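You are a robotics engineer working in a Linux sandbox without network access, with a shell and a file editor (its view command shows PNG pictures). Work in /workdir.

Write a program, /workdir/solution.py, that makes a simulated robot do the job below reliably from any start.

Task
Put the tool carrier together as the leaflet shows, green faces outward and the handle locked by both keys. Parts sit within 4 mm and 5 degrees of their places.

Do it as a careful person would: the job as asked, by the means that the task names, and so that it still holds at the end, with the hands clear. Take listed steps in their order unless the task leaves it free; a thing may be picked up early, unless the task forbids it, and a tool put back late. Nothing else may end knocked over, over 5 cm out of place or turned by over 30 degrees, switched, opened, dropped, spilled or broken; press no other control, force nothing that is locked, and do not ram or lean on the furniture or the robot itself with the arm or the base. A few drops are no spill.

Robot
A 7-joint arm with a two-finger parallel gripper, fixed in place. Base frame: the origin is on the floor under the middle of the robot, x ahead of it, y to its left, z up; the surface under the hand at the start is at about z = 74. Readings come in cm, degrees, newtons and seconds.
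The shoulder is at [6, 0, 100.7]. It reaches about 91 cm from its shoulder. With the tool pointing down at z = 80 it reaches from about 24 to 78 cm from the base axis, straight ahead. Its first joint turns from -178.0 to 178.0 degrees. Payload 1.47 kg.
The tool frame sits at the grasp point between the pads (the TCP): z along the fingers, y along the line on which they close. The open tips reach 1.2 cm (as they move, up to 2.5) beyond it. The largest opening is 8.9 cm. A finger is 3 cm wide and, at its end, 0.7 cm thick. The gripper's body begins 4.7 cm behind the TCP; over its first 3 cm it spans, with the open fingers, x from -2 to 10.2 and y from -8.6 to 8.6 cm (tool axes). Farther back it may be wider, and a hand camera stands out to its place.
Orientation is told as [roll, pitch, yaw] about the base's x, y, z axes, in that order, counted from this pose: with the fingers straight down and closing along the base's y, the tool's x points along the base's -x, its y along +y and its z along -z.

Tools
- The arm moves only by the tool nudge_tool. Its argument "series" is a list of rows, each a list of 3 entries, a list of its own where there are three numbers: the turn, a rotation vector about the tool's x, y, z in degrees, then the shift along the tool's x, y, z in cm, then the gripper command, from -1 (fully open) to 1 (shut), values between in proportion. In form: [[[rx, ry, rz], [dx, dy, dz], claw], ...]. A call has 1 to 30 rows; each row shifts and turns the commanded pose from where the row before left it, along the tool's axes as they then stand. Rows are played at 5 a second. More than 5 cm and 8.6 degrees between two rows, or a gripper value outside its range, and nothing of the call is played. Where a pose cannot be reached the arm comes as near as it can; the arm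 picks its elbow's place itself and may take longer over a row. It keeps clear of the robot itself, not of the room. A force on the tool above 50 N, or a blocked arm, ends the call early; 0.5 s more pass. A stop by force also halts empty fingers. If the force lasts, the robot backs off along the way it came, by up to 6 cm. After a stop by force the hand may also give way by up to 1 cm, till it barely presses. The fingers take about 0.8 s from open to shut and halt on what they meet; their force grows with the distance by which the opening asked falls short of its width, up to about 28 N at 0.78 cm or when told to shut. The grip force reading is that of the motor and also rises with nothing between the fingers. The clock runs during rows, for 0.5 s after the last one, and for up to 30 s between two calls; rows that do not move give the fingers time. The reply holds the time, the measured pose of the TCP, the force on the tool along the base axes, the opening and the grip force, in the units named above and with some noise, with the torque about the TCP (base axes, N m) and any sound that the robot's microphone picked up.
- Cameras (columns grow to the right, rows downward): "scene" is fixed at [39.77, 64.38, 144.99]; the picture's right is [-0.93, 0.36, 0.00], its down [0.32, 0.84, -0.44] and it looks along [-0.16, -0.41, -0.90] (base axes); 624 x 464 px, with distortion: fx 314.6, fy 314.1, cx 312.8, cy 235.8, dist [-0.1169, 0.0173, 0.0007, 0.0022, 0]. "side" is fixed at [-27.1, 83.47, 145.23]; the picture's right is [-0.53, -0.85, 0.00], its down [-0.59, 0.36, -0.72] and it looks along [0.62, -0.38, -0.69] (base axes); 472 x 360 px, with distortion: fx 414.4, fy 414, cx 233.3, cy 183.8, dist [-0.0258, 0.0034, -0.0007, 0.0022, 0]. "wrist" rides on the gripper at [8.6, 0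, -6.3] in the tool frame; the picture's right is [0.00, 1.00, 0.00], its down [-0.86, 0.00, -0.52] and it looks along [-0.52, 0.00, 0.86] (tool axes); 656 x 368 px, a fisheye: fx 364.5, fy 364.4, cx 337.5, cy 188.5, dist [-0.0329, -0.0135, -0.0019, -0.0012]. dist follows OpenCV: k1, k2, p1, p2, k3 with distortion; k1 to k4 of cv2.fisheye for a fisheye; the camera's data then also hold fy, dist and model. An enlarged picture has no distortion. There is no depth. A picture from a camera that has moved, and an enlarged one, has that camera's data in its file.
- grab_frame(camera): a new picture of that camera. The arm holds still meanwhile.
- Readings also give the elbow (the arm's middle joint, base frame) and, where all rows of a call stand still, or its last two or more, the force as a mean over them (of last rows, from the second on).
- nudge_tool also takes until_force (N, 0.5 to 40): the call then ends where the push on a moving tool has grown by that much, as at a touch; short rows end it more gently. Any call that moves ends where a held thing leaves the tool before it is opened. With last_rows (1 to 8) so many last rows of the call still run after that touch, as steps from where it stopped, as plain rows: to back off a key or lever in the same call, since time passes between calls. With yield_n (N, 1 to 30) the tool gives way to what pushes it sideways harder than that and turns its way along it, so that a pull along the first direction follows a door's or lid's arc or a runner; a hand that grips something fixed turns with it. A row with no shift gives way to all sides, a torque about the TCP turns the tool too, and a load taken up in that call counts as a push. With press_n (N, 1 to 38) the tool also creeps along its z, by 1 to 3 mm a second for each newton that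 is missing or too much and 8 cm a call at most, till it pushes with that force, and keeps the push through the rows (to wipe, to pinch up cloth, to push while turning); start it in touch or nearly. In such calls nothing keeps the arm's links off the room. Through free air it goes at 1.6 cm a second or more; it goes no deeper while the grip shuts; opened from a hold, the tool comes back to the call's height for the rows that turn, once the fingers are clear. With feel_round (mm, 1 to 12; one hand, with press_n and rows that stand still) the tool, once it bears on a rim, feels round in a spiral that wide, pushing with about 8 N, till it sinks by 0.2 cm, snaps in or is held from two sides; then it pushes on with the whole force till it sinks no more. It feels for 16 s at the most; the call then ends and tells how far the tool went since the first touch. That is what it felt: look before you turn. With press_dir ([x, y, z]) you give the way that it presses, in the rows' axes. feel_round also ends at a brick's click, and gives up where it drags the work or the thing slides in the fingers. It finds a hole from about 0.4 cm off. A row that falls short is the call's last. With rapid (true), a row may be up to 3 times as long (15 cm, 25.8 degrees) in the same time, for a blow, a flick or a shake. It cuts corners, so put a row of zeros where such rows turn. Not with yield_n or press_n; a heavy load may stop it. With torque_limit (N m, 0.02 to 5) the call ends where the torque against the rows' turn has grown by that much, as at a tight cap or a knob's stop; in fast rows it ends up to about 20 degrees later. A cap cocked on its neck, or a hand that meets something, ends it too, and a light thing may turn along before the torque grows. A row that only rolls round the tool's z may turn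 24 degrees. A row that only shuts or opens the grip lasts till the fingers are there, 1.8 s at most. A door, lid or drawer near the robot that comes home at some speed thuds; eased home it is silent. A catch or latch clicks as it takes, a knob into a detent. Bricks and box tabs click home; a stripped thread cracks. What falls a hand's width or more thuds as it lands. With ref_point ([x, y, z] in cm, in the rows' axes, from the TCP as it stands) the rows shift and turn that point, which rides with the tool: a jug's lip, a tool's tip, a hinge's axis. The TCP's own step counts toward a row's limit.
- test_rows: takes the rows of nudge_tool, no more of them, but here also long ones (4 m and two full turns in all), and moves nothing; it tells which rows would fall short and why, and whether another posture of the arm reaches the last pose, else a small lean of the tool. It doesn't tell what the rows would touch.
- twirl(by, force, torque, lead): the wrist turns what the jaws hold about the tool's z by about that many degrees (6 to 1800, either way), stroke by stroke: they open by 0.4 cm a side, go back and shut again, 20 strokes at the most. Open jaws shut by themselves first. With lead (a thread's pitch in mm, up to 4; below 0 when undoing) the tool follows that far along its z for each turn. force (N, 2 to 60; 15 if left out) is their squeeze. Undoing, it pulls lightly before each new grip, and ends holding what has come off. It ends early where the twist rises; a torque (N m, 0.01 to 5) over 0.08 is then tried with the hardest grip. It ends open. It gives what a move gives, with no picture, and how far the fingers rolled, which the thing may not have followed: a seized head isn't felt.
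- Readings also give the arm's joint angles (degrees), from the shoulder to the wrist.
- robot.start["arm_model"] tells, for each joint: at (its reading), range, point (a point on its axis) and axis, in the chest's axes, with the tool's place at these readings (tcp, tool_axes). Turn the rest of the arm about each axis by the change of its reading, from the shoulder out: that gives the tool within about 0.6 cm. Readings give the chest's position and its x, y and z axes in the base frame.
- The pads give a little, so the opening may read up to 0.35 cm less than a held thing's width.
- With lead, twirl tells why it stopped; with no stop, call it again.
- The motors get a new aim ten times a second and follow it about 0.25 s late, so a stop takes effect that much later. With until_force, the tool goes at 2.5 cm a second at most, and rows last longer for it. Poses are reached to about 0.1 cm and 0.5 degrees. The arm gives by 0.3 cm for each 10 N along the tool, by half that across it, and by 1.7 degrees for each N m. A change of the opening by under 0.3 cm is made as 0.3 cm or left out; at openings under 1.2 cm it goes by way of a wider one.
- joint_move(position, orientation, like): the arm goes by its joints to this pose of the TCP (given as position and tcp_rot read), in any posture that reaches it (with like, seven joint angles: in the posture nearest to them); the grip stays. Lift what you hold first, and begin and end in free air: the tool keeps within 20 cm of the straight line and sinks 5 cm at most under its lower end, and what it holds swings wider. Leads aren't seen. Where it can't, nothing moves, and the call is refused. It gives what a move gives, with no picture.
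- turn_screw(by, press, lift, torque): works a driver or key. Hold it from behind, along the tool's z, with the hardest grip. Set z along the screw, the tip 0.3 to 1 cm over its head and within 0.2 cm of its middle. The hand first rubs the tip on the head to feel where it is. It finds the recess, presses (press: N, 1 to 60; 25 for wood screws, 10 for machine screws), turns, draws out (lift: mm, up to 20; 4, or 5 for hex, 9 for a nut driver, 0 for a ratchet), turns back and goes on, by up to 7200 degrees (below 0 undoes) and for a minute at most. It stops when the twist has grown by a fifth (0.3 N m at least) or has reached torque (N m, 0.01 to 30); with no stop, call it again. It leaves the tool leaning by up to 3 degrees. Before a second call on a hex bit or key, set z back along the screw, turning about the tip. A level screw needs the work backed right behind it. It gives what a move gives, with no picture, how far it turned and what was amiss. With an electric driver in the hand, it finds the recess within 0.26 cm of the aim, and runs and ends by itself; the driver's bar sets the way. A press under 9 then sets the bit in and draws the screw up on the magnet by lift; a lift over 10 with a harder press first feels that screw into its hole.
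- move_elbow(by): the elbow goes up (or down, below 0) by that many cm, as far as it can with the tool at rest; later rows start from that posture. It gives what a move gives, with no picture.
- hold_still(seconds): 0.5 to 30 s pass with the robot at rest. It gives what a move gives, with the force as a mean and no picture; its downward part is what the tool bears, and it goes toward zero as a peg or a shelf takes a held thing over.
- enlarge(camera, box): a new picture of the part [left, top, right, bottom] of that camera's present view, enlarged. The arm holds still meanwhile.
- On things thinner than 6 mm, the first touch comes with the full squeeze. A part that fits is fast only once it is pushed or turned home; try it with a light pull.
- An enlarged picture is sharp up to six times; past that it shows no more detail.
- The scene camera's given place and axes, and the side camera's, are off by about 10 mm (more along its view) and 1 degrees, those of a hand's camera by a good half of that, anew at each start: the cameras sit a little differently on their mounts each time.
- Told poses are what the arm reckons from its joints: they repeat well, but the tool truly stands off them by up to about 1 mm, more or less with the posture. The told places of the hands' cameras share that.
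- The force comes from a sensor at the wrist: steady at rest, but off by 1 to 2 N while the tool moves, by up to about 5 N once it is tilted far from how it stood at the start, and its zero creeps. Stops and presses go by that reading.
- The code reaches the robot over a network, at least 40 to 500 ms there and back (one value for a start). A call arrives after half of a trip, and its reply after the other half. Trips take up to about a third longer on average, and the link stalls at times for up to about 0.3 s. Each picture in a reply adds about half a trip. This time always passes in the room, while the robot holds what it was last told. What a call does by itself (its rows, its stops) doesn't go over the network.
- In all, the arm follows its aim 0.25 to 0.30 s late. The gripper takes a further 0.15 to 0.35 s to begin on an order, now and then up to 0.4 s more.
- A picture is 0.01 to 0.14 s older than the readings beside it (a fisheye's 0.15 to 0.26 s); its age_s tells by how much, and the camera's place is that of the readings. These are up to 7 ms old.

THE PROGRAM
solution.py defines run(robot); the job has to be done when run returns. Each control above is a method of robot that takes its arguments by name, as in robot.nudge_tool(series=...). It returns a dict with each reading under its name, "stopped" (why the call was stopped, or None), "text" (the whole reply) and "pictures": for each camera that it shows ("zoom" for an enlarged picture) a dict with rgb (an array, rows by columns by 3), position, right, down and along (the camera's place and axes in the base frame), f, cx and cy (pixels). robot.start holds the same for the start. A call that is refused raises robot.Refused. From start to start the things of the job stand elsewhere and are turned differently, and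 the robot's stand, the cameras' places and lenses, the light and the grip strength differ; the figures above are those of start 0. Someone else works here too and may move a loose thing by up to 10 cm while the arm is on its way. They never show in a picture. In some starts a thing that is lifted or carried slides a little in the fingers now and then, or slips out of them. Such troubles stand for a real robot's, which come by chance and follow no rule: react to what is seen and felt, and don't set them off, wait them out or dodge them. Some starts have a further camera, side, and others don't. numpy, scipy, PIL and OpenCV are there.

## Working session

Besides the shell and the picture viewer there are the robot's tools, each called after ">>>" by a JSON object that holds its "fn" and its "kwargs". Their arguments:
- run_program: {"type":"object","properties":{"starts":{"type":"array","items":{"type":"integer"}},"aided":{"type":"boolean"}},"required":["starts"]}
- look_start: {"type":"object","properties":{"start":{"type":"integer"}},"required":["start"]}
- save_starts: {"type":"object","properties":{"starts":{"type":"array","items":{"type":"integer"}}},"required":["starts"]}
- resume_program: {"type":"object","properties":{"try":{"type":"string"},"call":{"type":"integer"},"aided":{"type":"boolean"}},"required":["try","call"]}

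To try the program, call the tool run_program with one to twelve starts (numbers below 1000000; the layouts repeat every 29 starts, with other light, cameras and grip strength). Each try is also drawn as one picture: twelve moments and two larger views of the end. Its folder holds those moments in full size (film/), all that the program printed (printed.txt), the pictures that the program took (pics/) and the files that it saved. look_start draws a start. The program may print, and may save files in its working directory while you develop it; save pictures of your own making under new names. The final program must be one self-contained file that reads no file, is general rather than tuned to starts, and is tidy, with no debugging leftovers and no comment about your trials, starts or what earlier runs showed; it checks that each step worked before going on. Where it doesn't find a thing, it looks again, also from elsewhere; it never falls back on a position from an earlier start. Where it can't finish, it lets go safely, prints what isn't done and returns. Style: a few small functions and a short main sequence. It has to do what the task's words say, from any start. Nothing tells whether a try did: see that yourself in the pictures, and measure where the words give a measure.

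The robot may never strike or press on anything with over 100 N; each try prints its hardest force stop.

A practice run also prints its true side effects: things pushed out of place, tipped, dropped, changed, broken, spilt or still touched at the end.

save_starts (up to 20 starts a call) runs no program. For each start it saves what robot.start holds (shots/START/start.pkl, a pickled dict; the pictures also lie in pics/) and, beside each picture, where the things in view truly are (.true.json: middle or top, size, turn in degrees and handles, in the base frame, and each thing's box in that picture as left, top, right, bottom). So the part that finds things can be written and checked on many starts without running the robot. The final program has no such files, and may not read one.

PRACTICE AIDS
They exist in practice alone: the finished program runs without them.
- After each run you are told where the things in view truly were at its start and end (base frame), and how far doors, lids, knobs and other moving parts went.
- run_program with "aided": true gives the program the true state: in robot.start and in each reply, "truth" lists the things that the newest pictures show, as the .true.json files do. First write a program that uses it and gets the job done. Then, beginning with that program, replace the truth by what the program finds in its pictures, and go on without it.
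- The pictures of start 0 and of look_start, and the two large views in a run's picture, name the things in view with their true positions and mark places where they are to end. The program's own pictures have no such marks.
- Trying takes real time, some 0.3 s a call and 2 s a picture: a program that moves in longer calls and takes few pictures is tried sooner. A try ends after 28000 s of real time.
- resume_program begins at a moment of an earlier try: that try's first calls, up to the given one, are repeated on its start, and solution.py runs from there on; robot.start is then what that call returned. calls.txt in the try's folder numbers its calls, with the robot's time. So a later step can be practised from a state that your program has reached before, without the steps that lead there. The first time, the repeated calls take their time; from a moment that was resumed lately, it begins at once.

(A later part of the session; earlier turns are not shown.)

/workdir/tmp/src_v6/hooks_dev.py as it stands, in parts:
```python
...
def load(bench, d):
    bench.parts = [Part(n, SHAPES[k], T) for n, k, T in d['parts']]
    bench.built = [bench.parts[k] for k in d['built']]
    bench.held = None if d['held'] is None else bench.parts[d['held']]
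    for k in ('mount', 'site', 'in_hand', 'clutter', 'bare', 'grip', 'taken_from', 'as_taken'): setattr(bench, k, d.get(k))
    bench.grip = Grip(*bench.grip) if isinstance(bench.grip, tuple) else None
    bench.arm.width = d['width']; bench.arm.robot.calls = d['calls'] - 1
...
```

```bash
cd /workdir; cat src/60_work.py
```

```text
# ---------------------------------------------------------------- handling

TOUR = ([(bearing, 69, 0, 31) for bearing in range(90, -60, -20)] + [(b, 46, -90, 14) for b in (-35, 0, 35, 70)]
        + [(b, 50, 90, 14) for b in (75, 45, 15, -15)])
PADS = np.array([0, 0, 1.5])
AS_TAKEN = np.array([0.08, 0.05, 0.03, 0.1, 0.25, 0.1])
IN_SLOT = np.array([0.1, 0.1, 0.03, 1.0, 0.3, 0.5])
PLAY = {END: [0.3, 0.3, 0.01, 0.2, 0.02, 2], SLAT: [0.2, 0.2, 0.01, 0.05, 0.02, 1], SIDE: [0.2, 0.2, 0.02, 0.4, 0.05, 1],
        DIVIDER: [0.1, 0.1, 0.02, 0.4, 0.1, 1], HOLDER: [0.1, 0.2, 0.02, 0.2, 0.1, 1], BAR: [0.3, 0.1, 0.05, 0.4, 0.1, 0.5],
        KEY: [0.1, 0.1, 0.05, 1, 1, 2]}
AS_ONE = np.array([0.3, 0.3, 0.02, 0.03, 0.03, 0.6])


class Bench:
    """The arm, and what is known of the things on the table."""

    def __init__(self, robot):
        self.arm = Arm(robot)
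        self.mount = np.eye(4)
        self.parts, self.built = [], []
        self.clutter, self.bare, self.site = np.zeros((0, 3)), None, shift(z=TABLE)
        self.held = self.grip = self.as_taken = self.in_hand = self.taken_from = None

    def loose(self, name=None):
        return [p for p in self.parts if p not in self.built and name in (None, p.name)]

    def points(self, without=None):
        return clouds([p for p in self.parts if p not in (self.held, without)], self.clutter)

    def moved(self, stopped=None):
        """Lets the held part follow the hand; a slip or a stop is a trouble."""
        part = self.held
        if part and self.arm.opening < 0.8 * self.grip.thickness - 0.45:
            self.held = None
            self.parts.remove(part)
            raise Trouble(f"the {part.name} slipped out of the fingers")
        if part:
            part.pose = self.arm.pose @ self.in_hand
        if stopped:
            raise Trouble(stopped)

    def travel(self, goal, width=None):
        legs = route(self.arm.pose, goal, self.arm.opening, self.points(), self.held)
        poses = [pose for leg in legs for pose in leg + [leg[-1]] * 2]
        self.moved(self.arm.play(poses, width, rest=0))
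        if gap(self.arm.pose, goal)[0] > 2:
            raise Trouble("the arm did not get there")

    def view(self, width=380):
        view = View(self.arm.picture(width), self.arm.opening, self.mount)
        keep_view(self, view)  # dev
        return view

    def view_of(self, spot, roll, pitch, height):
        self.travel(within_reach(aimed(spot, roll, pitch, height)))
        self.arm.raise_elbow()
        return self.view(460)


def take_stock(bench, attempt):
    """Tours the table with the wrist camera and finds the kit; each attempt has other viewpoints."""
    bench.moved(bench.arm.go(within_reach(shift(z=113 - bench.arm.pose[2, 3]) @ bench.arm.pose)))
    views = tuple(bench.view_of(around(bearing - 7 * attempt % 11, radius, TABLE)[:3, 3], roll, pitch, 47)
                  for bearing, radius, roll, pitch in TOUR)
    keep_tour(bench, views)  # dev
    mount, spots = mount_from_spots(views)
    for view in views:
        view.set_mount(mount)
    if len(bench.built) < 3 and not all(confirmed(part, views, bench.parts) for part in bench.built):
        bench.built = []
    bench.parts = find_kit(views, [p for p in bench.parts if p in bench.built or p.shape is STAND
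                                   or confirmed(p, views, bench.parts)], attempt > 0)
    bench.mount = mount_from_edges(views, bench.parts, mount)
    bench.clutter, bench.bare = surroundings(views, bench.parts, spots)
    note("mount", untwist(bench.mount), len(bench.parts))
    if bench.built:
        inspect(bench)
    elif attempt == 0 and len(bench.parts) < sum(KIT.values()):
        raise Trouble("not all parts were found")


def check_there(bench, part, views):
    note("  there", part.name, edge_share(part, views, bench.parts))
    snapshot(bench, "sight")
    if edge_share(part, views, bench.parts) < 0.45:
        raise Trouble(f"the {part.name} is not where it was")


def sight(bench, part):
    """Measures a part from where the hand is."""
    views = [bench.view()]
    before = part.pose  # dev
    if part.in_stand():
        stand = [p for p in bench.loose() if p.shape is STAND or p.in_stand()]
        settle([(stand, part.pose, AS_ONE), ([part], part.pose, IN_SLOT)], views, bench.parts)
    else:
        settle([([part], shift(*part.middle()), ON_TABLE)], views, bench.parts)
    note("  sight", part.name, untwist(inv(before) @ part.pose))
    check_there(bench, part, views)


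def grasp(bench, part, grip):
    """Closes the fingers, which turn and centre the part between them."""
    arm = bench.arm
    arm.jaws(0)
    note("  grip", arm.opening, grip.thickness, arm.force)
    if abs(arm.opening - grip.thickness + 0.1) > 0.28 + 0.07 * grip.thickness:
        arm.jaws(grip.opening)
        raise Trouble(f"the {part.name} is not in the fingers")
    off = untwist(inv(arm.pose) @ part.pose @ grip.pose) * [1, 0, 1, 0, 1, 0]
    bench.held, bench.grip, bench.taken_from = part, grip, part.pose
    bench.in_hand = bench.as_taken = twist(off) @ inv(grip.pose)


def backed_off(tool, part, distance):
    """The tool pose this far from a part: straight up from an upright one, else along the fingers."""
    return shift(z=distance) @ tool if upright(part.pose) else tool @ shift(z=-distance)


def take(bench, part, grip):
    """Comes down on a part, looking at it twice on the way, and grips it."""
    arm, tool = bench.arm, leaned(part.pose @ grip.pose, grip.lean)
    depth = 3.5
    if upright(part.pose):
        depth = part.cloud()[:, 2].max() - (tool @ shift(z=tip_depth(grip.opening)))[2, 3] + 1.55 * abs(tool[2, 0])
    bench.travel(within_reach(backed_off(tool, part, depth + 5)), grip.opening)
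    sight(bench, part)
    tool = leaned(part.pose @ grip.pose, grip.lean)
    bench.moved(arm.go(backed_off(tool, part, depth + 0.5), 1.5))
    check_there(bench, part, [bench.view()])
    if arm.go(tool, 0.5, until_force=6) and gap(arm.pose, tool)[0] > 0.3:
        raise Trouble(f"the fingers did not get round the {part.name}")
    grasp(bench, part, grip)


def pick(bench, part, place, tips=None):
    """Lifts a part so that it can go to this place; gives the turn of the place that suits the grip."""
    grip = best_grip(part, place, bench.points(part), tips)
    note("pick", part.name, grip.cost, grip.pose[:3, 3], upward(part.pose), upward(place), grip.opening, grip.lean, polar(part.pose @ grip.pose), polar(place @ grip.flip @ grip.pose))
    take(bench, part, grip)
    bench.moved(bench.arm.go(within_reach(shift(z=2.5) @ bench.arm.pose), 0.7))
    return grip.flip


def measure(bench, margin=15):
    """Measures how the held part sits in the fingers, and where the carrier stands as seen from here.

    A slat or the bar shows too few edges to follow a slide in the fingers; these level out as they land.
    """
    part, views = bench.held, [bench.view()]
    part.pose = bench.arm.pose @ bench.as_taken
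    before, ref = bench.as_taken, bench.built[0].pose if bench.built else np.eye(4)  # dev
    pads = shift(*apply(bench.arm.pose, PADS)) @ turn(z=heading(bench.arm.pose[:, 1]) - 90)
    slack = AS_TAKEN * [1, 1, 1, 1, 1 if upright(bench.taken_from) else 8, 1]
    if part.shape in (SLAT, BAR):
        settle([([part], pads, slack)], views, bench.parts)
    else:
        slide = 1.5 if part.shape in LOPSIDED else 0.6
        refit([part], pads, slack, [0.5 * (part.shape is not KEY), 0, slide, 0, 8, 0], views, bench.parts, 0.2 - slide, margin)
    if bench.built:
        refit(bench.built, carrier_frame(bench), AS_ONE, [3.0 if part.shape is BAR else 0.8, 0.8, 0, 0, 0, 2.5], views, bench.parts)
    bench.in_hand = inv(bench.arm.pose) @ part.pose
    note("  measure", likeness(part, views, bench.parts), untwist(inv(pads) @ part.pose @ inv(bench.arm.pose @ before) @ pads), "carrier", untwist(inv(bench.site) @ bench.built[0].pose @ inv(ref) @ bench.site) if bench.built else "")
    snapshot(bench, "measure")


def bring(bench, pose, step=3.5, **guard):
    """Moves the held part to a pose."""
    bench.moved(bench.arm.go(pose @ inv(bench.in_hand), step, **guard))


def wriggle(bench, pose, sway):
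    """Sways the held part from side to side while easing it down."""
    moves = [pose[:3, :3] @ [sway * np.sin(6 * np.pi * t), sway * np.sin(4 * np.pi * t), -0.35 * t]
             for t in np.arange(1, 25) / 24]
    bench.arm.play([shift(*move) @ bench.arm.pose for move in moves], until_force=9)
    bench.moved()
    note("  wriggle", untwist(inv(pose) @ bench.held.pose), bench.arm.force)


def lower(bench, pose, step=0.15, sways=(0.12, 0.22)):
    """Lowers the held part to a pose, wriggling it where it catches; gives the height by which it falls short."""
    for sway in (*sways, None):
        bench.arm.go(pose @ inv(bench.in_hand), step, until_force=3)
        bench.moved()
        short = bench.held.pose[2, 3] - pose[2, 3]
        note("  lower", untwist(inv(pose) @ bench.held.pose), bench.arm.force)
        if short < 0.3 or sway is None:
            return short
        wriggle(bench, pose, sway)


def let_go(bench, rise):
    arm, part = bench.arm, bench.held
    if upward(part.pose)[0]:
        # A part that stands on end topples at the least jerk.
        for width in arm.opening + np.array([-0.17, 0.17, 0.55]):
            arm.jaws(width)
    arm.jaws(bench.grip.thickness + (0.6 if upright(bench.taken_from) else 1.2))
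    bench.held = None
    bench.moved(arm.go(backed_off(arm.pose, part, 2), 0.7, rest=0))
    bench.moved(arm.go(within_reach(backed_off(arm.pose, part, rise)), 1.5))


def set_down(bench, place):
    """Puts the held part down on the table, or in the stand."""
    slot = 1.5 * bench.held.at(place).in_stand()
    bench.travel(shift(z=4.5) @ place @ inv(bench.in_hand))
    measure(bench)
    bring(bench, shift(z=1.5 + slot) @ place, 0.5, until_force=8)
    bring(bench, shift(z=0.8 + slot) @ place)
    if lower(bench, shift(z=-0.1) @ place, sways=(0.12, 0.22) if slot else ()) > 1.2:
        raise Trouble(f"the {bench.held.name} did not come down")
    bench.held.pose = place
    let_go(bench, 3)


def withdraw(bench):
    """Draws the held part out of the carrier, or the empty hand away. A bar that is half in is left balanced."""
    arm, part = bench.arm, bench.held
    if part and part.shape is BAR and upright(bench.taken_from) and abs(part.pose[2, 3] - seat(bench, len(bench.built))[2, 3]) < 1:
        back = np.sign(bench.grip.pose[0, 3]) * part.pose[:3, 0]
        short = (part.middle() - carrier_frame(bench)[:3, 3]) @ back
        half_in = abs(bench.grip.pose[0, 3]) > BALANCE
        if short < SLIDE + 1:
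            bench.moved(arm.go(shift(*((BALANCE if half_in else SLIDE + 1) - short) * back) @ arm.pose, 0.5))
        if half_in:
            let_go(bench, 1)
    bench.moved(arm.go(within_reach(shift(z=4.5) @ arm.pose), 0.5))


def parking(bench, part):
    return choose_parking(part, carrier_frame(bench), bench.parts, bench.clutter, bench.bare)


def free_hand(bench):
    """Puts a held part back where it came from, or else down where it is, and takes the hand away."""
    with suppress(Trouble):
        withdraw(bench)
        if bench.held and bench.held.shape is DIVIDER and bench.held.at(bench.taken_from).in_stand():
            set_down(bench, parking(bench, bench.held))
        elif bench.held:
            set_down(bench, bench.taken_from)
    with suppress(Trouble):
        if bench.held:
            bench.arm.go(shift(z=TABLE - bench.held.cloud()[:, 2].min() - 1) @ bench.arm.pose, 0.4, until_force=3)
            let_go(bench, 5)


def survey(bench, angles=((-35, 10), (35, 28))):
    """Measures each part of the carrier from these rolls and pitches of the hand; gives the views."""
    spot = carrier_frame(bench)[:3, 3] + [0, 0, 5]
    views = [bench.view_of(spot, roll, pitch, 31) for roll, pitch in angles]
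    before = [p.pose for p in bench.built]  # dev
    refit(bench.built, carrier_frame(bench), AS_ONE, [2.4, 1.6, 0, 0, 0, 6], views, bench.parts)
    settle([([p], p.pose, PLAY[p.shape]) for p in bench.built], views, bench.parts)
    note_inspect(bench, views, before)  # dev
    snapshot(bench, "inspect")
    return views


def sits_right(bench, views):
    """Whether the views show the latest part down in its seat."""
    part = bench.built[-1]
    if part.shape is not END:
        refit([part], shift(*part.middle()) @ turn(z=heading(part.pose[:, 0])), np.array(PLAY[part.shape]),
              [0, 0.8, 0.8, 0, 4, 0], views, bench.parts, drift=0.6)
    return likeness(part, views, bench.parts) > 0.4 and seated(bench, len(bench.built) - 1)


def inspect(bench):
    """Checks the latest part; if that seems amiss, it looks again from elsewhere."""
    latest, expected = bench.built[-1], inv(bench.built[0].pose) @ bench.built[-1].pose
    views = survey(bench)
    if not sits_right(bench, views):
        latest.pose = bench.built[0].pose @ expected
        if not sits_right(bench, views + survey(bench, ((-75, 20), (0, 15), (75, 20)))):
            bench.built.pop()
            raise Trouble(f"the {latest.name} does not sit in its place")


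# ---------------------------------------------------------------- the steps

def spanning(a, b, height):
    """The level frame midway between two points whose x axis runs from the first to the second."""
    return shift(*(a + b)[:2] / 2, height) @ turn(z=heading(b - a))


def carrier_frame(bench):
    if len(bench.built) < 2:
        return bench.built[0].pose @ inv(STEPS[0][1]) if bench.built else bench.site
    first, second = bench.built[:2]
    return spanning(first.point(), second.point(), first.pose[2, 3])


def seat(bench, step):
    """Where a step's part belongs, going by the parts that are to hold it."""
    (name, place), built = STEPS[step], bench.built
    x, y, z = place[:3, 3]
    height = carrier_frame(bench)[2, 3] + z if built else TABLE
    if name == "side":
        return spanning(built[0].point(-y, 0, 3.2), built[1].point(y, 0, 3.2), height) @ (SAME if y < 0 else REVERSED)
    if name == "divider":
        return spanning(built[5].point(x, 0, 6.4), built[6].point(-x, 0, 6.4), height)
    if name == "bit holder":
        return spanning(built[7].point(z=3.5), built[8].point(z=3.5), height)
    if name == "handle bar":
        return spanning(built[0].point(z=12.8), built[1].point(z=12.8), height)
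    if name == "key":
        bar, end = built[10], built[int(x > 0)]
        slot = bar.point(x * np.sign(bar.pose[:3, 0] @ carrier_frame(bench)[:3, 0]), 0, 2.2)
        return shift(*(slot + end.point(0, -1.16, 13.9))[:2] / 2, height) @ turn(z=heading(bar.pose[:, 0]) + 90)
    return carrier_frame(bench) @ place


def seated(bench, step):
    """Whether a step's part is down in its seat; ends and slats may still need a shift sideways."""
    part = bench.built[step]
    off = untwist(inv(seat(bench, step)) @ part.pose)[:3]
    tilt = np.degrees(np.arccos(min(1, part.pose[2, 2])))
    return abs(off[2]) < 0.3 and norm(off[:2]) < (1.0 if part.shape in (END, SLAT) else 0.35) and tilt < 4.5


def easiest(bench, step, tips=None):
    return min(bench.loose(STEPS[step][0]), key=lambda p: best_grip(p, seat(bench, step), bench.points(p), tips).cost)


def park(bench, part):
    place = parking(bench, part)
    set_down(bench, place @ pick(bench, part, place))


def clear_site(bench):
    """Moves aside the parts that lie where the carrier is to stand."""
    for part in in_the_way(carrier_frame(bench), bench.loose()):
        park(bench, part)


def stand_fallen_up(bench):
    """Turns fallen parts upright again. A key cannot stand; it is turned on its way to the bar."""
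    for part in bench.loose():
        for _ in range(4):
            if not upright(part.pose) and part.shape is not KEY:
                park(bench, part)


def stand_end(bench, step):
    """Stands an end at the site, the second one a little wide to let the slats in."""
    part = bench.loose("end")[0]
    if step == 0:
        part, bench.site = choose_site(bench.parts, bench.clutter, bench.bare)
    clear_site(bench)
    place = seat(bench, step) @ shift(y=-ROOM * step)
    pick(bench, part, place)
    set_down(bench, place)
    bench.built.append(part)


def push_slat(bench, side):
    """Pushes an outer slat in, with the shut fingers, where it leaves a side no room."""
    arm = bench.arm
    for limit in (4.56, 4.64):
        frame = carrier_frame(bench)
        edge = np.max(side * apply(inv(frame), clouds(bench.built[2:5]))[:, 1])
        note("push_slat", edge)
        if edge < limit:
            return
        inward = shift(*-1.62 * side * frame[:3, 1])
        options = [frame @ shift(0, 6.6 * side, 2.1 + tip_depth(0)) @ flip @ DOWN @ shift(x)
                   for flip in (SAME, REVERSED) for x in (0, -1, -2, -3)]
        tool = min(options, key=lambda T: strain(T, 0, bench.points(), 1.0) + strain(inward @ T, 0, clouds(bench.built[:2]), 1.0))
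        bench.travel(shift(z=8) @ tool, 0)
        bench.moved(arm.go(tool, 0.5, until_force=5))
        arm.go(inward @ tool, 0.15, until_force=5)
        bench.moved(arm.play(line(arm.pose, tool, 0.7) + line(tool, shift(z=8) @ tool)))
        survey(bench)


def true_end(bench, room, tolerance):
    """Shifts the second end until it stands square with the first and at the right distance."""
    arm, (first, second) = bench.arm, bench.built[:2]
    for _ in range(4):
        place = first.pose @ inv(STEPS[0][1]) @ STEPS[1][1] @ shift(y=-room)
        off = untwist(inv(place) @ second.pose)
        note("true_end", off)
        if abs(off[0]) < 1.5 * tolerance and abs(off[1]) + 0.08 * abs(off[5]) < tolerance:
            return
        grip = best_grip(second, place, bench.points(second))
        bench.travel(shift(z=5) @ second.pose @ grip.pose, grip.opening)
        bench.moved(arm.go(shift(z=1) @ second.pose @ grip.pose, 1.5))
        bench.moved(arm.go(second.pose @ grip.pose, 0.5))
        grasp(bench, second, grip)
        bench.held = None
        arm.go(shift(z=0.15) @ place @ inv(bench.in_hand), 0.1)
        arm.go(shift(z=-0.05) @ place @ inv(bench.in_hand), 0.15, until_force=3)
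        bench.held, second.pose = second, place
        let_go(bench, 3)
        for slat in bench.built[2:]:
            slat.pose = shift(*-(inv(carrier_frame(bench)) @ slat.pose)[0, 3] * carrier_frame(bench)[:3, 0]) @ slat.pose
        survey(bench)
    raise Trouble("the ends do not stand square")


# Per part, above its seat: the heights of two looks, the last just clear of its guides, and the height where they have it.
STAGES = {SLAT: (16.0, 2.2, 1.3), SIDE: (9.0, 3.5, 2.1), DIVIDER: (6.0, 4.15, 3.0), HOLDER: (3.0, 1.4, 0.5), KEY: (6.5, 3.4, 2.6)}


def insert(bench, step, flip, aside, above, margin):
    """Brings the held part down towards its seat, looking twice on the way; tells whether its guides have it."""
    high, low, guided = STAGES[bench.held.shape]
    past_end = shift(*0.3 * (bench.held.shape is KEY) * unit(STEPS[step][1][0, 3] * carrier_frame(bench)[:3, 0]))
    bench.travel(shift(z=high) @ aside @ seat(bench, step) @ flip @ inv(bench.in_hand))
    measure(bench, margin)
    place = past_end @ aside @ seat(bench, step) @ flip
    bring(bench, shift(z=high - 0.5) @ place)
    if lower(bench, shift(z=low + 0.8) @ place, 0.5, sways=()) > 0.8:
        return False
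    measure(bench, margin)
    place = aside @ seat(bench, step) @ flip
    bring(bench, shift(z=low + 0.4) @ place)
    bring(bench, shift(z=low) @ place)
    sways = () if bench.held.shape is SLAT else (0.12, 0.22, 0.35)
    return lower(bench, shift(z=above or -0.06) @ place, 0.15 if low > 2 else 0.08, sways) < guided


def press_home(bench, part):
    """Presses on the top of a part that was let go above its seat."""
    arm, grip = bench.arm, best_grip(part, part.pose, bench.points(part))
    tool = shift(z=part.shape.size[2] - GRIPS[part.shape][1] - 0.1) @ part.pose @ grip.pose
    bench.travel(shift(z=4.5) @ tool, 0)
    arm.go(tool, 0.3, until_force=8)
    bench.moved(arm.go(shift(z=4.5) @ tool, 1.0))


def drop_in(bench, step):
    """Lowers a slat, side, divider, bit holder or key into its seat; an outer slat comes down wide and is moved in."""
    name, place = STEPS[step]
    outward = np.sign(place[1, 3]) * (name == "slat") * carrier_frame(bench)[:3, 1]
    tips, above = (0.75, 0.8) if outward.any() else (None, 0.0)
    part = easiest(bench, step, tips)
    if not upright(part.pose) and best_grip(part, seat(bench, step), bench.points(part)).cost > 10:
        park(bench, part)
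    flip = pick(bench, part, shift(z=above) @ seat(bench, step), tips)
    for margin in (15, 2):
        if insert(bench, step, flip, shift(*0.45 * outward), above, margin):
            break
        withdraw(bench)
    else:
        raise Trouble(f"the {name} did not go in")
    if outward.any():
        bring(bench, shift(z=bench.held.pose[2, 3] - seat(bench, step)[2, 3]) @ seat(bench, step) @ flip, 0.1)
    short = part.pose[2, 3] - seat(bench, step)[2, 3]
    part.pose = seat(bench, step) @ flip
    bench.built.append(part)
    let_go(bench, 3)
    if short > 0.25 and name != "slat":
        press_home(bench, part)


# Offsets of the bar's tip, sideways and upwards, that are tried in turn where it catches.
TIP_OFFSETS = ((0, 0), (0, 0.15), (0, -0.15), (0, 0.3), (0, -0.3))
# How far the bar is from its place when it enters the first hole, and the second.
MOUTHS = 22.0, 3.4


def slide_bar(bench, back, length, aside, gently):
    """Shifts the held bar aside and slides it on by this length; tells whether something holds it back."""
    arm, before = bench.arm, bench.arm.force
    aim = shift(*aside - back * (aside @ back + 0.12 * np.sign(length))) @ arm.aim
    goal = shift(*-back * (length + (aim - arm.pose)[:3, 3] @ back)) @ aim
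    stopped = arm.play([aim] + line(aim, goal, 0.1 if gently else 0.3), rest=3, until_force=2.2 if gently else 5)
    bench.moved()
    note("  slide", length, aside, "force", (arm.force - before) @ back, arm.force - before, bench.arm.reply["torque"], bool(stopped))
    return bool(stopped) or (arm.force - before) @ back > 1.2


def wobble_bar(bench, back, length):
    """Eases the held bar on by this length while its tip wanders round in the mouth of a hole."""
    pivot = shift(*bench.held.middle() + 6 * back) @ turn(z=heading(back))
    moves = [twist([-length * t, 0, 0, 0, 0.9 * np.sin(6 * np.pi * t), 0.9 * np.sin(8 * np.pi * t)]) for t in np.arange(1, 28) / 27]
    stopped = bench.arm.play([pivot @ move @ inv(pivot) @ bench.arm.pose for move in moves], rest=3, until_force=7)
    bench.moved()
    note("  wobble", length, bench.arm.force, bool(stopped))


def line_up(bench, home, short, offset, push):
    """Points the held bar along its way, about the first hole once it is in that; gives the shift that is left over."""
    bar, tail, (y, z) = bench.held, np.sign(bench.grip.pose[0, 3]), offset
    if short > MOUTHS[0] - 0.45:
        spot = np.array([-12 * tail, 0, 1.1])
        goal = apply(home, spot + [tail * short, y, z])
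    else:
        spot = np.array([tail * (BALANCE - short), 0, 1.1])
        goal = bar.point(*spot) + np.clip(0.04 * push, -0.2, 0.2)
        home = home @ turn(0, 6 * z * tail, -6 * y * tail)
    if short > MOUTHS[1] and max(norm(goal - bar.point(*spot)) / 0.15, gap(home, bar.pose)[1] / 0.45) > 1:
        bring(bench, shift(*goal - apply(home, spot)) @ home, 0.4, rest=3)
    return np.clip(goal - bar.point(*spot), -0.15, 0.15)


def feed_bar(bench, mouth, stops):
    """Slides the held bar from stop to stop; where it catches at the mouth of a hole, it is drawn back and tried aside."""
    arm, bar, tail = bench.arm, bench.held, np.sign(bench.grip.pose[0, 3])
    caught, catches, free = False, 0, arm.force
    for _ in range(24):
        measure(bench)
        home = seat(bench, len(bench.built))
        home = home @ (SAME if home[:3, 0] @ bar.pose[:3, 0] > 0 else REVERSED)
        back, short = tail * home[:3, 0], tail * (inv(home) @ bar.pose)[0, 3]
        if abs(short - stops[-1]) < 0.12:
            bar.pose = home @ shift(tail * short, 0, -0.04)
            return
        if caught and -0.45 < short - mouth < 1.25:
            catches += 1
            if catches == 2 * len(TIP_OFFSETS):
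                break
            if catches % 2:
                wobble_bar(bench, back, short - mouth + 1)
                continue
            slide_bar(bench, back, short - mouth - 1.3, np.zeros(3), False)
            short = mouth + 1.3
        stop = next((stop for stop in stops if stop < short - 0.3), stops[-1])
        note("  bar", short, stop, caught, catches, arm.force - free)
        aside = line_up(bench, home, short, TIP_OFFSETS[catches // 2], arm.force - free)
        free = arm.force if short > MOUTHS[0] else free
        caught = slide_bar(bench, back, tail * (inv(home) @ bar.pose)[0, 3] - stop, aside, short > mouth > stop)
    raise Trouble("the handle bar catches in a hole")


def thread_bar(bench, step):
    """Feeds the bar into the first end until it balances there, then takes it by its tail and feeds it home."""
    bar = easiest(bench, step)
    if bar.pose[2, 3] < seat(bench, step)[2, 3] - 1:
        flip = pick(bench, bar, seat(bench, step))
        bench.travel(seat(bench, step) @ flip @ shift(np.sign(bench.grip.pose[0, 3]) * SLIDE) @ inv(bench.in_hand))
        feed_bar(bench, MOUTHS[0], (21.3, 15.0, BALANCE))
        bench.grip = bench.grip._replace(pose=by_tail(bench.grip.pose), opening=3.8, lean=0)
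        let_go(bench, 2)
    take(bench, bar, bench.grip)
    feed_bar(bench, MOUTHS[1], (4.7, 2.7, 1.3, 0.0))
    bench.built.append(bar)
    let_go(bench, 3)


def do_step(bench, step):
    """Does one step of the leaflet and checks it."""
    name = STEPS[step][0]
    if len(bench.loose(name)) < 1 + (step == 0):
        raise Trouble(f"the {name} was not found")
    stand_fallen_up(bench)
    if step == 2:
        true_end(bench, ROOM, 0.2)
    if step == 5:
        true_end(bench, 0.0, 0.13)
    if name == "side":
        push_slat(bench, np.sign(STEPS[step][1][1, 3]))
    if 1 < step < 7:
        clear_site(bench)
    {"end": stand_end, "handle bar": thread_bar}.get(name, drop_in)(bench, step)
    inspect(bench)


PATIENCE = 12


def assemble(bench):
    """Goes through the leaflet; after a trouble it frees the hand, takes stock anew and carries on."""
    for attempt in range(PATIENCE):
        try:
            take_stock(bench, attempt)
            while len(bench.built) < len(STEPS):
                save(bench)  # dev
                do_step(bench, len(bench.built))
            return
        except Trouble as trouble:
            print(f"Step {len(bench.built) + 1}: {trouble}.")
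            troubled(bench, trouble)  # dev
            free_hand(bench)


def run(robot):
    bench = Bench(robot)
    assemble(bench)
    missing = [name for name, _ in STEPS[len(bench.built):]]
    print("Not done: " + ", ".join(missing) if missing else "The tool carrier is together and its handle is locked.")
```

```bash
cd /workdir; sed -n 262,286p src/40_see.py; cat src/hooks_dev.py src/build.sh; cat dev/t_hunt.py dev/v_hunt.py dev/tour.py dev/exp.sh tmp/e_wedge.py
```

```text
        yield (top_map(views, height)[1], points,
               weights * (heights == height) / weights.sum() * (ways[:, 0] - 1j * ways[:, 1]) ** 2)


def likely_poses(shape, views, allowed):
    """The poses on the table at which the shape matches the maps from above, the best first."""
    yaws = np.arange(0, 360 if shape in LOPSIDED else 180, 3)
    size = GRID.shape[:2]
    sheets = [(fft.fft2(image.astype(np.complex64)), points[weights != 0], weights[weights != 0])
              for image, points, weights in stencils(shape, views)]
    scores = []
    for yaw in yaws:
        total = 0
        for spectrum, points, weights in sheets:
            kernel = np.zeros(size, np.complex64)
            phase = np.exp(-2j * np.radians(yaw)) if np.iscomplexobj(weights) else 1
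            np.add.at(kernel, tuple(np.rint(-apply(turn(z=yaw), points)[:, :2] / CELL).astype(int).T), weights * phase)
            total = total + spectrum * fft.fft2(kernel)
        scores.append(fft.ifft2(total).real * allowed)
    scores = np.array(scores)
    peaks = np.argwhere((scores == ndimage.maximum_filter(scores, 5, mode="wrap")) & (scores > 0.4 * scores.max()))
    peaks = sorted(peaks, key=lambda p: -scores[tuple(p)])[:200]
    return [shift(*GRID[i, j], TABLE) @ turn(z=yaws[k]) for k, i, j in peaks]


import pickle, time, traceback, os
SHAPES = dict(END=END, SLAT=SLAT, SIDE=SIDE, DIVIDER=DIVIDER, HOLDER=HOLDER, BAR=BAR, KEY=KEY, STAND=STAND)
class Enough(Exception): pass
class Counted:
    def __init__(s, robot): s.r, s.calls, s.pics, s.start, s.log, s.Refused, s.truth = robot, 0, 0, robot.start, [], robot.Refused, []
    def __getattr__(s, k):
        def f(**a):
            rep = getattr(s.r, k)(**a); s.calls += 1
            s.log.append((k, a, {x: y for x, y in rep.items() if x != 'pictures'}))
            if rep.get('truth'): s.truth = rep['truth']
            if rep.get('stopped'): note('   STOP', s.calls, rep['stopped'][:90])
            if 'sound' in rep['text'] or 'hear' in rep['text']: note('   SOUND', s.calls, rep['text'][-200:])
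            return rep
        return f
def dump(bench):
    ix = lambda p: None if p is None else bench.parts.index(p)
    return dict(mount=bench.mount, parts=[(p.name, [k for k, v in SHAPES.items() if v is p.shape][0], p.pose) for p in bench.parts],
                built=[ix(p) for p in bench.built], site=bench.site, held=ix(bench.held), in_hand=bench.in_hand, grip=bench.grip and tuple(bench.grip),
                taken_from=bench.taken_from, as_taken=bench.as_taken, width=bench.arm.width, calls=bench.arm.robot.calls, tool=bench.arm.pose)
def load(bench, d):
    bench.parts = [Part(n, SHAPES[k], T) for n, k, T in d['parts']]
    bench.built = [bench.parts[k] for k in d['built']]
    bench.held = None if d['held'] is None else bench.parts[d['held']]
    for k in ('mount', 'site', 'in_hand', 'clutter', 'bare', 'grip', 'taken_from', 'as_taken'): setattr(bench, k, d.get(k))
    bench.grip = Grip(*bench.grip) if isinstance(bench.grip, tuple) else None
    bench.arm.width = d['width']; bench.arm.robot.calls = d['calls'] - 1
N, LAST = [0, 0, 0, 0], []
def pack(v): return dict(jpg=cv2.imencode('.jpg', v.rgb, [1, 97, cv2.IMWRITE_JPEG_SAMPLING_FACTOR, 0x111111])[1], f=v.focus, c=v.centre, told=v.told, opening=v.opening)
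def keep_view(bench, v): LAST[:] = LAST[-1:] + [(v, dump(bench))]
def keep_tour(bench, views):
    N[1] += 1; note('tour', N[1], 'call', bench.arm.robot.calls)
    pickle.dump(dict(dump(bench), views=[pack(v) for v in views]), open('tour%d.pkl' % N[1], 'wb'))
def flush(): open('log.txt', 'w').write('\n'.join(LOG) + '\n')
def snapshot(bench, what):
    v, pre = LAST[-1]; N[0] += 1
    LOG[-1] += ' #%d' % N[0]
    truth = bench.arm.robot.truth
    if what == 'measure' and truth:
        h = bench.held; t = min(truth, key=lambda t: norm(h.middle() - t['centre']))
        c = h.cloud(); R = turn(z=heading(bench.arm.pose[:, 1]) - 90)[:3, :3]
        note('   truth', t['name'], (t['centre'] - h.middle()) @ R, 'tilt', t['tilt'], 'z', np.array(t['foot_top_z']) - [c[:, 2].min(), c[:, 2].max()])
    flush()
    pickle.dump(dict(dump(bench), what=what, pre=pre, truth=truth, other=pack(LAST[0][0]) if what == 'inspect' else None, **pack(v)), open('snap%03d.pkl' % N[0], 'wb'))
def note_inspect(bench, views, before):
    for k, (p, b) in enumerate(zip(bench.built, before)):
        place = carrier_frame(bench) @ STEPS[k][1]
        off = min((untwist(inv(place) @ p.pose @ f) for f in (SAME, REVERSED)), key=lambda v: abs(v[5]))
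        note('  inspect' if k == len(before) - 1 else '   also', p.name, likeness(p, views, bench.parts), 'moved', untwist(inv(b) @ p.pose), 'off', off)
def save(bench, tag=None):
    tag = tag or len(bench.built)
    if not os.path.exists('state%s.pkl' % tag): pickle.dump(dict(dump(bench), clutter=bench.clutter, bare=bench.bare), open('state%s.pkl' % tag, 'wb'))
    note('== state', tag, 'call', bench.arm.robot.calls, 'time', bench.arm.reply['time'], 'cpu', round(time.process_time()))
    if tag == UNTIL: raise Enough()
def troubled(bench, trouble):
    N[2] += 1; note('TROUBLE', len(bench.built), str(trouble)[:80]); save(bench, 'T%d' % N[2]); flush()
    if N[2] >= MAX_TROUBLES: raise Enough()
real_travel, DROPPED = Bench.travel, []
def dropping_travel(bench, goal, width=None):
    part, arm = bench.held, bench.arm
    if part and part.name in DROPS and part.name not in DROPPED and upright(bench.taken_from):
        DROPPED.append(part.name)
        poses = [p for leg in route(arm.pose, goal, arm.opening, bench.points(), part) for p in leg + [leg[-1]] * 2]
        k = np.random.default_rng().integers(0, max(1, min(14, int(DROP_SHARE * len(poses)) - 3)))
        poses = [arm.aim] + poses[:k + 4]
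        steps = [untwist(inv(a) @ b) for a, b in zip(poses, poses[1:])]
        claw = 1 - 2 * (bench.grip.thickness + 0.4) / FULL_OPEN
        arm.read(arm.robot.nudge_tool(series=[[v[3:].tolist(), v[:3].tolist(), 1.0 if i < k else float(claw)] for i, v in enumerate(steps)]))
        arm.aim = arm.pose; arm.jaws(bench.grip.thickness + 1); arm.go(shift(z=3) @ arm.pose); arm.jaws(0)
        note('DEVDROP', part.name, k, arm.pose[:3, 3]); bench.moved()
    real_travel(bench, goal, width)
Bench.travel = dropping_travel
real_stock, real_run = take_stock, run
def take_stock(bench, stagger):
    global RESUME
    stagger += bool(RESUME) or N[3] > 0; N[3] += bool(RESUME)
    if RESUME:
        import glob
        f = min(glob.glob('/workdir/runs/%s/state%s.pkl' % RESUME), key=lambda f: sum(gap(pickle.load(open(f, 'rb'))['tool'], bench.arm.pose)))
        note('resume', f); load(bench, pickle.load(open(f, 'rb'))); RESUME = None
        if 'stateT' not in f: return
        free_hand(bench)
    real_stock(bench, stagger)
def run(robot):
    robot = Counted(robot)
    try: real_run(robot)
    except Enough: pass
    except Exception:
        note(traceback.format_exc()[-900:]); print(LOG[-1][-150:])
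    flush(); pickle.dump(robot.log, open('calls.pkl', 'wb'))
#!/bin/bash
# build.sh [resume-tuple] [until] [max troubles]
cd /workdir/src; (cat [0-9]*.py; echo "RESUME = ${1:-None}"; echo "UNTIL = ${2:-13}"; echo "MAX_TROUBLES = ${3:-5}"; echo "DROPS = ${4:-()}"; echo "DROP_SHARE = ${5:-0.7}"; cat hooks_dev.py) > /workdir/solution.py; python3 -m py_compile /workdir/solution.py
from tour import *
from t_conf import err
ims=[]
for a in sys.argv[1:]:
    s,k=map(int,a.split(',')); run='043_start%d'%s; t0=time.time()
    d,views,former,tr=load_tour(run,k); S.LOG.clear()
    bare=pickle.load(open(f'../runs/{run}/state0.pkl','rb'))['bare']
    parts=[p for p in former if confirmed(p,views,former)]; n=len(parts)
    find_standing(views,parts); m=len(parts)
    find_fallen(views,parts,former,ndimage.binary_dilation(bare>0,iterations=5)); top_map.cache_clear()
    f=lambda p:'%s %.2f(%.1f,%d)'%(p.name[-5:],likeness(p,facing_views(p,views),parts),*err(p,tr))
    print('==',a,'%.0fs'%(time.time()-t0),'BAD',[f(p) for p in parts[:m] if p.name!='stand' and (err(p,tr)[0]>0.3 or abs(err(p,tr)[1])>3)],'HUNT',' '.join(f(p) for p in parts[m:]),'MISS',[NAMES[x] for x in missing(parts)], S.LOG[-1] if missing(parts) else '',flush=True)
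    pickle.dump([(p.name,[k for k,v in S.SHAPES.items() if v is p.shape][0],p.pose) for p in parts],open(f'../runs/{run}/found{k}.pkl','wb'))
from tour import *
from t_conf import err
ims=[]
for a in sys.argv[1:]:
    s,k=map(int,a.split(',')); run='043_start%d'%s
    d,views,former,tr=load_tour(run,k)
    parts=[Part(n,SHAPES[x],T) for n,x,T in pickle.load(open(f'../runs/{run}/found{k}.pkl','rb'))]
    spots=[p.middle() for p in parts if p.name!='stand' and err(p,tr)[0]>0.4]
    spots+=[t['centre'] for t in tr if t['name'] in NAMES_T and t['centre'][2]>70 and min(norm(p.middle()-t['centre']) for p in parts)>0.4]
    for spot in spots:
        for v in best_views(views,spot,2):
            im=crop(v,spot,parts,r=110,z=2); cv2.putText(im,a,(3,15),0,0.5,(0,0,255),1); ims.append(im)
mont(ims[:48],8,'../tmp/m.png')
from common import *
from snap import unpack, mkparts
def load_tour(run,k):
    d=pickle.load(open(f'/workdir/runs/{run}/tour{k}.pkl','rb'))
    views=tuple(unpack(v,d['mount']) for v in d['views'])
    tp=f'/workdir/runs/{run}/truth{k}.pkl'
    return d,views,mkparts(d),(pickle.load(open(tp,'rb')) if os.path.exists(tp) else None)
def crop(v,spot,parts=(),r=150,z=1):
    im=draw(v,parts,z) if parts else cv2.resize(v.rgb[:,:,::-1],None,fx=z,fy=z)
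    c=(v.pixels(np.array(spot,float))*z).astype(int); im=cv2.copyMakeBorder(im,r,r,r,r,0)
    c=np.clip(c,0,[im.shape[1]-2*r,im.shape[0]-2*r]); return im[c[1]:c[1]+2*r,c[0]:c[0]+2*r].copy()
def best_views(views,spot,n): return sorted(views,key=lambda v:norm(v.pixels(np.array(spot,float))-v.centre)-300*v.unhidden(np.array([spot],float),[])[0])[:n]
if __name__=='__main__':
    ims=[]
    for a in sys.argv[1:]:
        s,k,x,y=a.split(','); d,views,parts,tr=load_tour('043_start'+s,int(k)); spot=[float(x),float(y),75.5]
        ims+=[crop(v,spot) for v in best_views(views,spot,5)]
    mont(ims,5,'../tmp/m.png')
#!/bin/bash
# exp.sh file : solution = sources + dev hooks + experiment(bench)
cd /workdir/src; (cat [0-9]*.py; echo "RESUME = None; UNTIL = 99; MAX_TROUBLES = 9; DROPS = (); DROP_SHARE = 0.7"; cat hooks_dev.py; cat <<'X'

def true_of(bench, part):
    t = min((t for t in bench.arm.robot.truth if part.name.split()[-1] in t['name']), key=lambda t: norm(part.middle() - t['centre']))
    return np.array(t['centre']), t['tilt'], t['yaw'], t['foot_top_z']
def begin(bench, path):
    load(bench, pickle.load(open('/workdir/runs/' + path, 'rb'))); bench.arm.robot.calls = 0
    if bench.site is None: bench.site = shift(z=TABLE)
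def assemble(bench): experiment(bench)
X
cat $1) > /workdir/solution.py; python3 -m py_compile /workdir/solution.py
def experiment(bench):
    begin(bench, '040_start21/state0.pkl')
    d = pickle.load(open('/workdir/runs/040_start21/snap011.pkl', 'rb'))
    cl, ba = bench.clutter, bench.bare
    load(bench, d); bench.clutter, bench.bare = cl, ba; arm = bench.arm; arm.width = FULL_OPEN
    part = [p for p in bench.parts if p.shape is END and not upright(p.pose)][0]
    for pitch, spot, fall in ((0, 11.6, 1), (0, 11.6, 1), (-20, 11.6, -1), (-20, 11.6, -1), (0, 11.6, 0)):
        TURNING_SPOT[END] = spot
        opts = list(turning_grips(END, upward(part.pose), np.eye(3)[2], (pitch,)))
        c, g, w = min(opts, key=lambda o: strain(part.pose @ o[1], FULL_OPEN, bench.points(part), 2))
        grip = Grip(0, g, w, FULL_OPEN, 0, SAME)
        note('VARIANT', pitch, spot, w, upward(part.pose), strain(part.pose @ g, FULL_OPEN, bench.points(part), 2))
        take(bench, part, grip)
        note('  true', *true_of(bench, part))
        start = arm.pose
        for h in (8, 10, 12.5):
            bench.moved(arm.go(shift(z=h) @ start, 0.7, rest=2)); note('  true', h, arm.opening, *true_of(bench, part))
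        arm.go(shift(z=8.5) @ start, 0.2, until_force=2.5); note('  down', arm.pose[2, 3] - start[2, 3], arm.opening, arm.force, *true_of(bench, part))
        bench.view(); snapshot(bench, 'x')
        arm.jaws(FULL_OPEN); bench.held = None; arm.go(shift(z=8) @ arm.pose, 1); note('  true', *true_of(bench, part))
        c, tilt, yaw, _ = true_of(bench, part)
        if tilt > 5 or not fall: break
        u = part.pose[:3, 0]
        up = shift(*c) @ turn(z=heading(u)) @ shift(*-END.middle)
        arm.jaws(0)
        t = up @ shift(0, -3 * fall, 15.5) @ (SAME if (up @ DOWN)[:3, 0] @ arm.pose[:3, 0] > 0 else REVERSED) @ DOWN
        arm.go(shift(z=5) @ t, 1.5); arm.go(t, 1.5); arm.go(shift(*6.5 * fall * up[:3, 1]) @ t, 0.5); arm.go(shift(z=5) @ arm.pose, 1.5, rest=4)
        c, tilt, yaw, _ = true_of(bench, part); note('  knocked', c, tilt)
        rest = resting(END, FALLEN[END][fall > 0])
        part.pose = shift(*c[:2], TABLE) @ turn(z=heading(u)) @ rest
        v = [bench.view_of(c, 0, 20, 30)]; snap([part], shift(*part.middle()), [1.5, 1.5, 0, 0, 0, 10], v, bench.parts)
        flush()
```

```bash
cd /workdir; cat dev/t_conf.py dev/common.py dev/slips.py; cd dev; python3 - <<'E'
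import pickle,glob
import numpy as np
for s in (3,7,12,16,22,26):
    fs=sorted(glob.glob(f'../runs/043_start{s}/truth*.pkl'))
    for f in fs[-1:]:
        tr=pickle.load(open(f,'rb'))
        print(f, tr[0].keys() if s==3 else '')
        print('  ', [(t['name'][:9],round(t['tilt']),np.round(np.array(t['foot_top_z'])-74,1).tolist()) for t in tr if t['tilt']>2])
E
```

```text
from tour import *
NT=NAMES_T
def err(p,tr):
    c=[t for t in tr if NT.get(t['name'])==p.name]
    if not c: return 9.9,0
    t=min(c,key=lambda t:norm(p.middle()-t['centre'])); return norm(p.middle()-t['centre']), np.degrees(np.arccos(np.clip(p.pose[2,2],-1,1)))-t['tilt']
if __name__=='__main__':
  for s in (3,7,12,16,22,26):
    for k in (2,3,4):
        d,views,parts,tr=load_tour('043_start%d'%s,k); out=[]
        for p in parts:
            near=facing_views(p,views); settle([([p], shift(*p.middle()), ON_TABLE)], near, parts); l=likeness(p,near,parts); e,a=err(p,tr)
            if l<0.68 or e>0.3 or abs(a)>2: out.append('%s %.2f(%.1f,%d)'%(p.name,l,e,a))
        print(s,k,len(parts),' '.join(out))
import os,sys,pickle,json,time,glob
sys.path.insert(0,'/workdir'); sys.path.insert(0,'/workdir/tmp')
import numpy as np, cv2
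import solution as S
from solution import *
from mont import mont
from lay import things
NAMES_T={'carrier end':'end','floor slat':'slat','carrier side':'side','bit holder':'bit holder','handle bar':'handle bar','slotted stand':'stand','carrier divider':'divider','handle key':'key'}
def true_pose(t):
    n=NAMES_T[t['name']]; T=shift(*t['centre'][:2],t['foot_top_z'][0])@turn(z=t['yaw'])
    if n=='end': T=T@shift(-0.7)@turn(z=-90)
    if n in('divider','key'): T=T@turn(z=90)
    return n,T
def draw(view,parts,z=1):
    im=cv2.resize(view.rgb[:,:,::-1],None,fx=z,fy=z,interpolation=cv2.INTER_CUBIC).copy()
    for p in parts:
        for t in traces(p,[view],parts,0.1):
            for q in t.pixels: cv2.circle(im,tuple(np.round(((q+.5)*z-.5)*4).astype(int)),3,(255,0,0),-1,cv2.LINE_AA,2)
    m=cv2.resize(view.clear,None,fx=z,fy=z); im[cv2.morphologyEx(m,cv2.MORPH_GRADIENT,np.ones((2,2)))>0.2]=(0,255,255)
    return im
import pickle,glob,numpy as np,re,os
for f in sorted(glob.glob('../runs/0[234]*/calls.pkl')):
    L=pickle.load(open(f,'rb')); log=open(f.replace('calls.pkl','log.txt')).read()
    if 'resume' in log[:3000] or 'DEVDROP' in log: tag='(res)'
    else: tag=''
    n=len(re.findall('  grip ',log)); out=[]
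    t0=None
    for i,(k,a,r) in enumerate(L):
        if k!='nudge_tool': continue
        shut=a['series'][0][2]>0.99
        if shut and t0 is None and r['opening']>0.4: t0=r['time']; p0=np.array(r['position']); i0=i
        if t0 is not None and shut and r['opening']<0.3:
            out.append('%d: dt %.1f..%.1f calls %d dz %.1f dxy %.1f'%(i+1,last-t0,r['time']-t0,i-i0,r['position'][2]-p0[2],np.linalg.norm((np.array(r['position'])-p0)[:2]))); t0=None
        if not shut: t0=None
        last=r['time']
    print(f[8:20],tag,'grips',n,re.findall(r'the (\w[\w ]*) slipped',log),out)
../runs/043_start3/truth4.pkl dict_keys(['name', 'centre', 'size', 'yaw', 'tilt', 'foot_top_z'])
   [('carrier d', 90, [0.0, 0.8]), ('handle ke', 90, [0.0, 0.8]), ('carrier d', 9, [0.5, 5.7]), ('handle ke', 15, [0.4, 6.2])]
../runs/043_start7/truth4.pkl 
   [('carrier e', 90, [0.0, 2.8]), ('carrier s', 90, [0.0, 1.2]), ('handle ke', 90, [-69.4, -68.6]), ('carrier s', 70, [0.0, 3.9]), ('handle ke', 35, [1.2, 6.3])]
../runs/043_start12/truth4.pkl 
   [('carrier e', 90, [0.0, 2.8]), ('carrier s', 71, [0.0, 3.2]), ('carrier d', 90, [0.0, 0.8]), ('handle ke', 90, [0.0, 0.8]), ('carrier s', 73, [0.0, 3.1]), ('carrier d', 122, [0.0, 2.7]), ('handle ke', 85, [-0.3, 2.6]), ('bit holde', 180, [0.0, 1.6])]
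../runs/043_start16/truth4.pkl 
   [('floor sla', 180, [0.0, 1.4]), ('carrier s', 90, [0.0, 1.2]), ('carrier d', 70, [0.0, 2.3]), ('handle ke', 15, [0.5, 6.1]), ('carrier s', 90, [0.0, 1.2]), ('carrier d', 70, [0.0, 2.0]), ('handle ke', 53, [-0.8, 4.5]), ('bit holde', 180, [0.0, 1.6]), ('handle ba', 90, [1.2, 3.0])]
../runs/043_start22/truth4.pkl 
   [('handle ke', 15, [0.5, 6.1]), ('carrier s', 70, [0.0, 3.5]), ('handle ke', 90, [0.0, 2.4]), ('bit holde', 180, [0.0, 1.6]), ('soccer ba', 27, [-4.4, 24.8])]
../runs/043_start26/truth4.pkl 
   [('carrier e', 90, [0.0, 2.8]), ('carrier s', 107, [0.0, 3.0]), ('carrier d', 9, [0.5, 5.7]), ('handle ke', 15, [0.5, 6.1]), ('carrier s', 91, [0.0, 4.0]), ('handle ke', 15, [0.5, 6.1])]
```

```bash
cd /workdir; cat tmp/e_drop.py; grep -h "TROUBLE" runs/0[2-4]*/log.txt | sed 's/TROUBLE [0-9]* //' | sort | uniq -c | sort -rn | head -30
```

```text
def tour_only(bench):
    bench.moved(bench.arm.go(within_reach(shift(z=113 - bench.arm.pose[2, 3]) @ bench.arm.pose)))
    views = tuple(bench.view_of(around(bearing - 7 * N[1] % 11, radius, TABLE)[:3, 3], roll, pitch, 47) for bearing, radius, roll, pitch in TOUR)
    keep_tour(bench, views)
    pickle.dump(bench.arm.robot.truth, open('truth%d.pkl' % N[1], 'wb'))
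    for t in bench.arm.robot.truth:
        if t['tilt'] > 2 or t['foot_top_z'][0] > 74.55: note('  TRUE', t['name'], t['centre'], t['tilt'], t['foot_top_z'])
    bench.parts = [p for p in bench.parts if p.shape is STAND or confirmed(p, views, bench.parts)]
    flush()
def experiment(bench):
    global DROPS
    DROPS = tuple(NAMES.values())
    take_stock(bench, 0)
    bench.site = choose_site(bench.parts, bench.clutter, bench.bare)[1]
    pickle.dump(dict(dump(bench), clutter=bench.clutter, bare=bench.bare), open('state0.pkl', 'wb'))
    rng = np.random.default_rng()
    for group in (['key', 'handle bar', 'slat', 'end'], ['divider', 'side', 'bit holder'], ['divider', 'key', 'side']):
        for name in group:
            DROPPED.clear()
            place = bench.site @ dict(STEPS)[name]
            try:
                if not bench.loose(name): continue
                part = min(bench.loose(name), key=lambda p: best_grip(p, place, bench.points(p)).cost)
                flip = pick(bench, part, place)
                bench.travel(shift(z=STAGES.get(part.shape, [4.5])[0]) @ place @ flip @ inv(bench.in_hand))
            except Trouble as t:
                note('TROUBLE', t); bench.held = None
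                bench.arm.go(shift(z=6) @ bench.arm.pose, 1)
        tour_only(bench)
     29 the handle bar catches in a hole
     11 TROUBLE the key slipped out of the fingers
     10 TROUBLE the divider slipped out of the fingers
      8 TROUBLE the side slipped out of the fingers
      6 the slat slipped out of the fingers
      6 the slat is not in the fingers
      6 the side did not go in
      6 the key did not go in
      6 TROUBLE the slat slipped out of the fingers
      5 TROUBLE the bit holder slipped out of the fingers
      4 the slats do not lie close together
      4 the side was not found
      4 the side slipped out of the fingers
      4 a side was not found
      4 TROUBLE the end slipped out of the fingers
      3 the slat does not sit in its place
      3 the end slipped out of the fingers
      3 the end did not come down
      3 TROUBLE the fingers did not get round the handle bar
      2 the slat was not found
      2 the slat is not where it was
      2 the side is not where it was
      2 the divider was not found
      2 the divider is not where it was
      2 a handle bar was not found
      2 a divider was not found
      2 TROUBLE the handle bar slipped out of the fingers
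      2 TROUBLE the end is not where it was
      1 the slat did not go in
      1 the side does not sit in its place
```

```bash
cd /workdir/dev; python3 slips.py | grep -v "\[\] \[\]" | cut -c1-260
```

```text
027_start11/  grips 14 [] ['471: dt 146.3..152.4 calls 55 dz 2.5 dxy 0.2']
027_start4/c  grips 15 ['slat', 'slat', 'bit holder'] ['97: dt 0.0..2.0 calls 1 dz 2.5 dxy 0.0', '168: dt 0.0..1.8 calls 1 dz 2.4 dxy 0.1', '369: dt 2.1..5.8 calls 2 dz 20.3 dxy 6.6']
028_start1/c  grips 9 ['side'] ['210: dt 1.7..4.2 calls 2 dz 15.1 dxy 10.0']
028_start4/c  grips 12 ['slat', 'divider'] ['99: dt 1.9..3.5 calls 2 dz 12.4 dxy 0.1', '289: dt 2.0..7.5 calls 2 dz 11.2 dxy 28.2']
035_start14/  grips 2 ['side'] ['31: dt 1.7..2.9 calls 2 dz 5.5 dxy 0.1']
039_start17/  grips 18 ['key'] ['381: dt 0.0..1.5 calls 1 dz 2.5 dxy 0.0']
039_start21/  grips 6 [] ['63: dt 14.4..17.5 calls 7 dz 6.8 dxy 8.6']
040_start21/  grips 8 ['slat', 'end', 'end', 'end'] ['46: dt 1.9..3.7 calls 2 dz 17.4 dxy 0.1', '130: dt 1.8..4.9 calls 2 dz 19.4 dxy 6.3', '193: dt 1.6..4.5 calls 2 dz 6.4 dxy 0.2']
040_start25/  grips 12 ['slat', 'side', 'side'] ['185: dt 0.0..1.8 calls 1 dz 2.5 dxy 0.0', '310: dt 1.6..3.2 calls 2 dz 18.1 dxy 0.0', '383: dt 1.6..4.4 calls 2 dz 18.1 dxy 9.8']
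040_start27/  grips 20 ['side', 'handle bar'] ['221: dt 1.6..3.9 calls 2 dz 21.0 dxy 1.7', '602: dt 1.6..3.7 calls 2 dz 25.3 dxy 0.1']
043_start12/ (res) grips 9 ['key', 'slat', 'end', 'divider', 'side', 'bit holder', 'divider', 'key', 'side'] []
043_start16/ (res) grips 7 ['key', 'handle bar', 'slat', 'divider', 'bit holder', 'divider', 'key'] []
043_start22/ (res) grips 8 ['key', 'slat', 'end', 'divider', 'side', 'bit holder', 'divider', 'side'] ['65: dt 0.0..1.5 calls 1 dz 2.5 dxy 0.0']
043_start26/ (res) grips 7 ['key', 'slat', 'end', 'divider', 'side', 'key', 'side'] []
043_start3/c (res) grips 8 ['key', 'slat', 'divider', 'side', 'bit holder', 'divider', 'key', 'side'] []
043_start7/c (res) grips 7 ['key', 'handle bar', 'slat', 'end', 'divider', 'bit holder', 'key'] []
```

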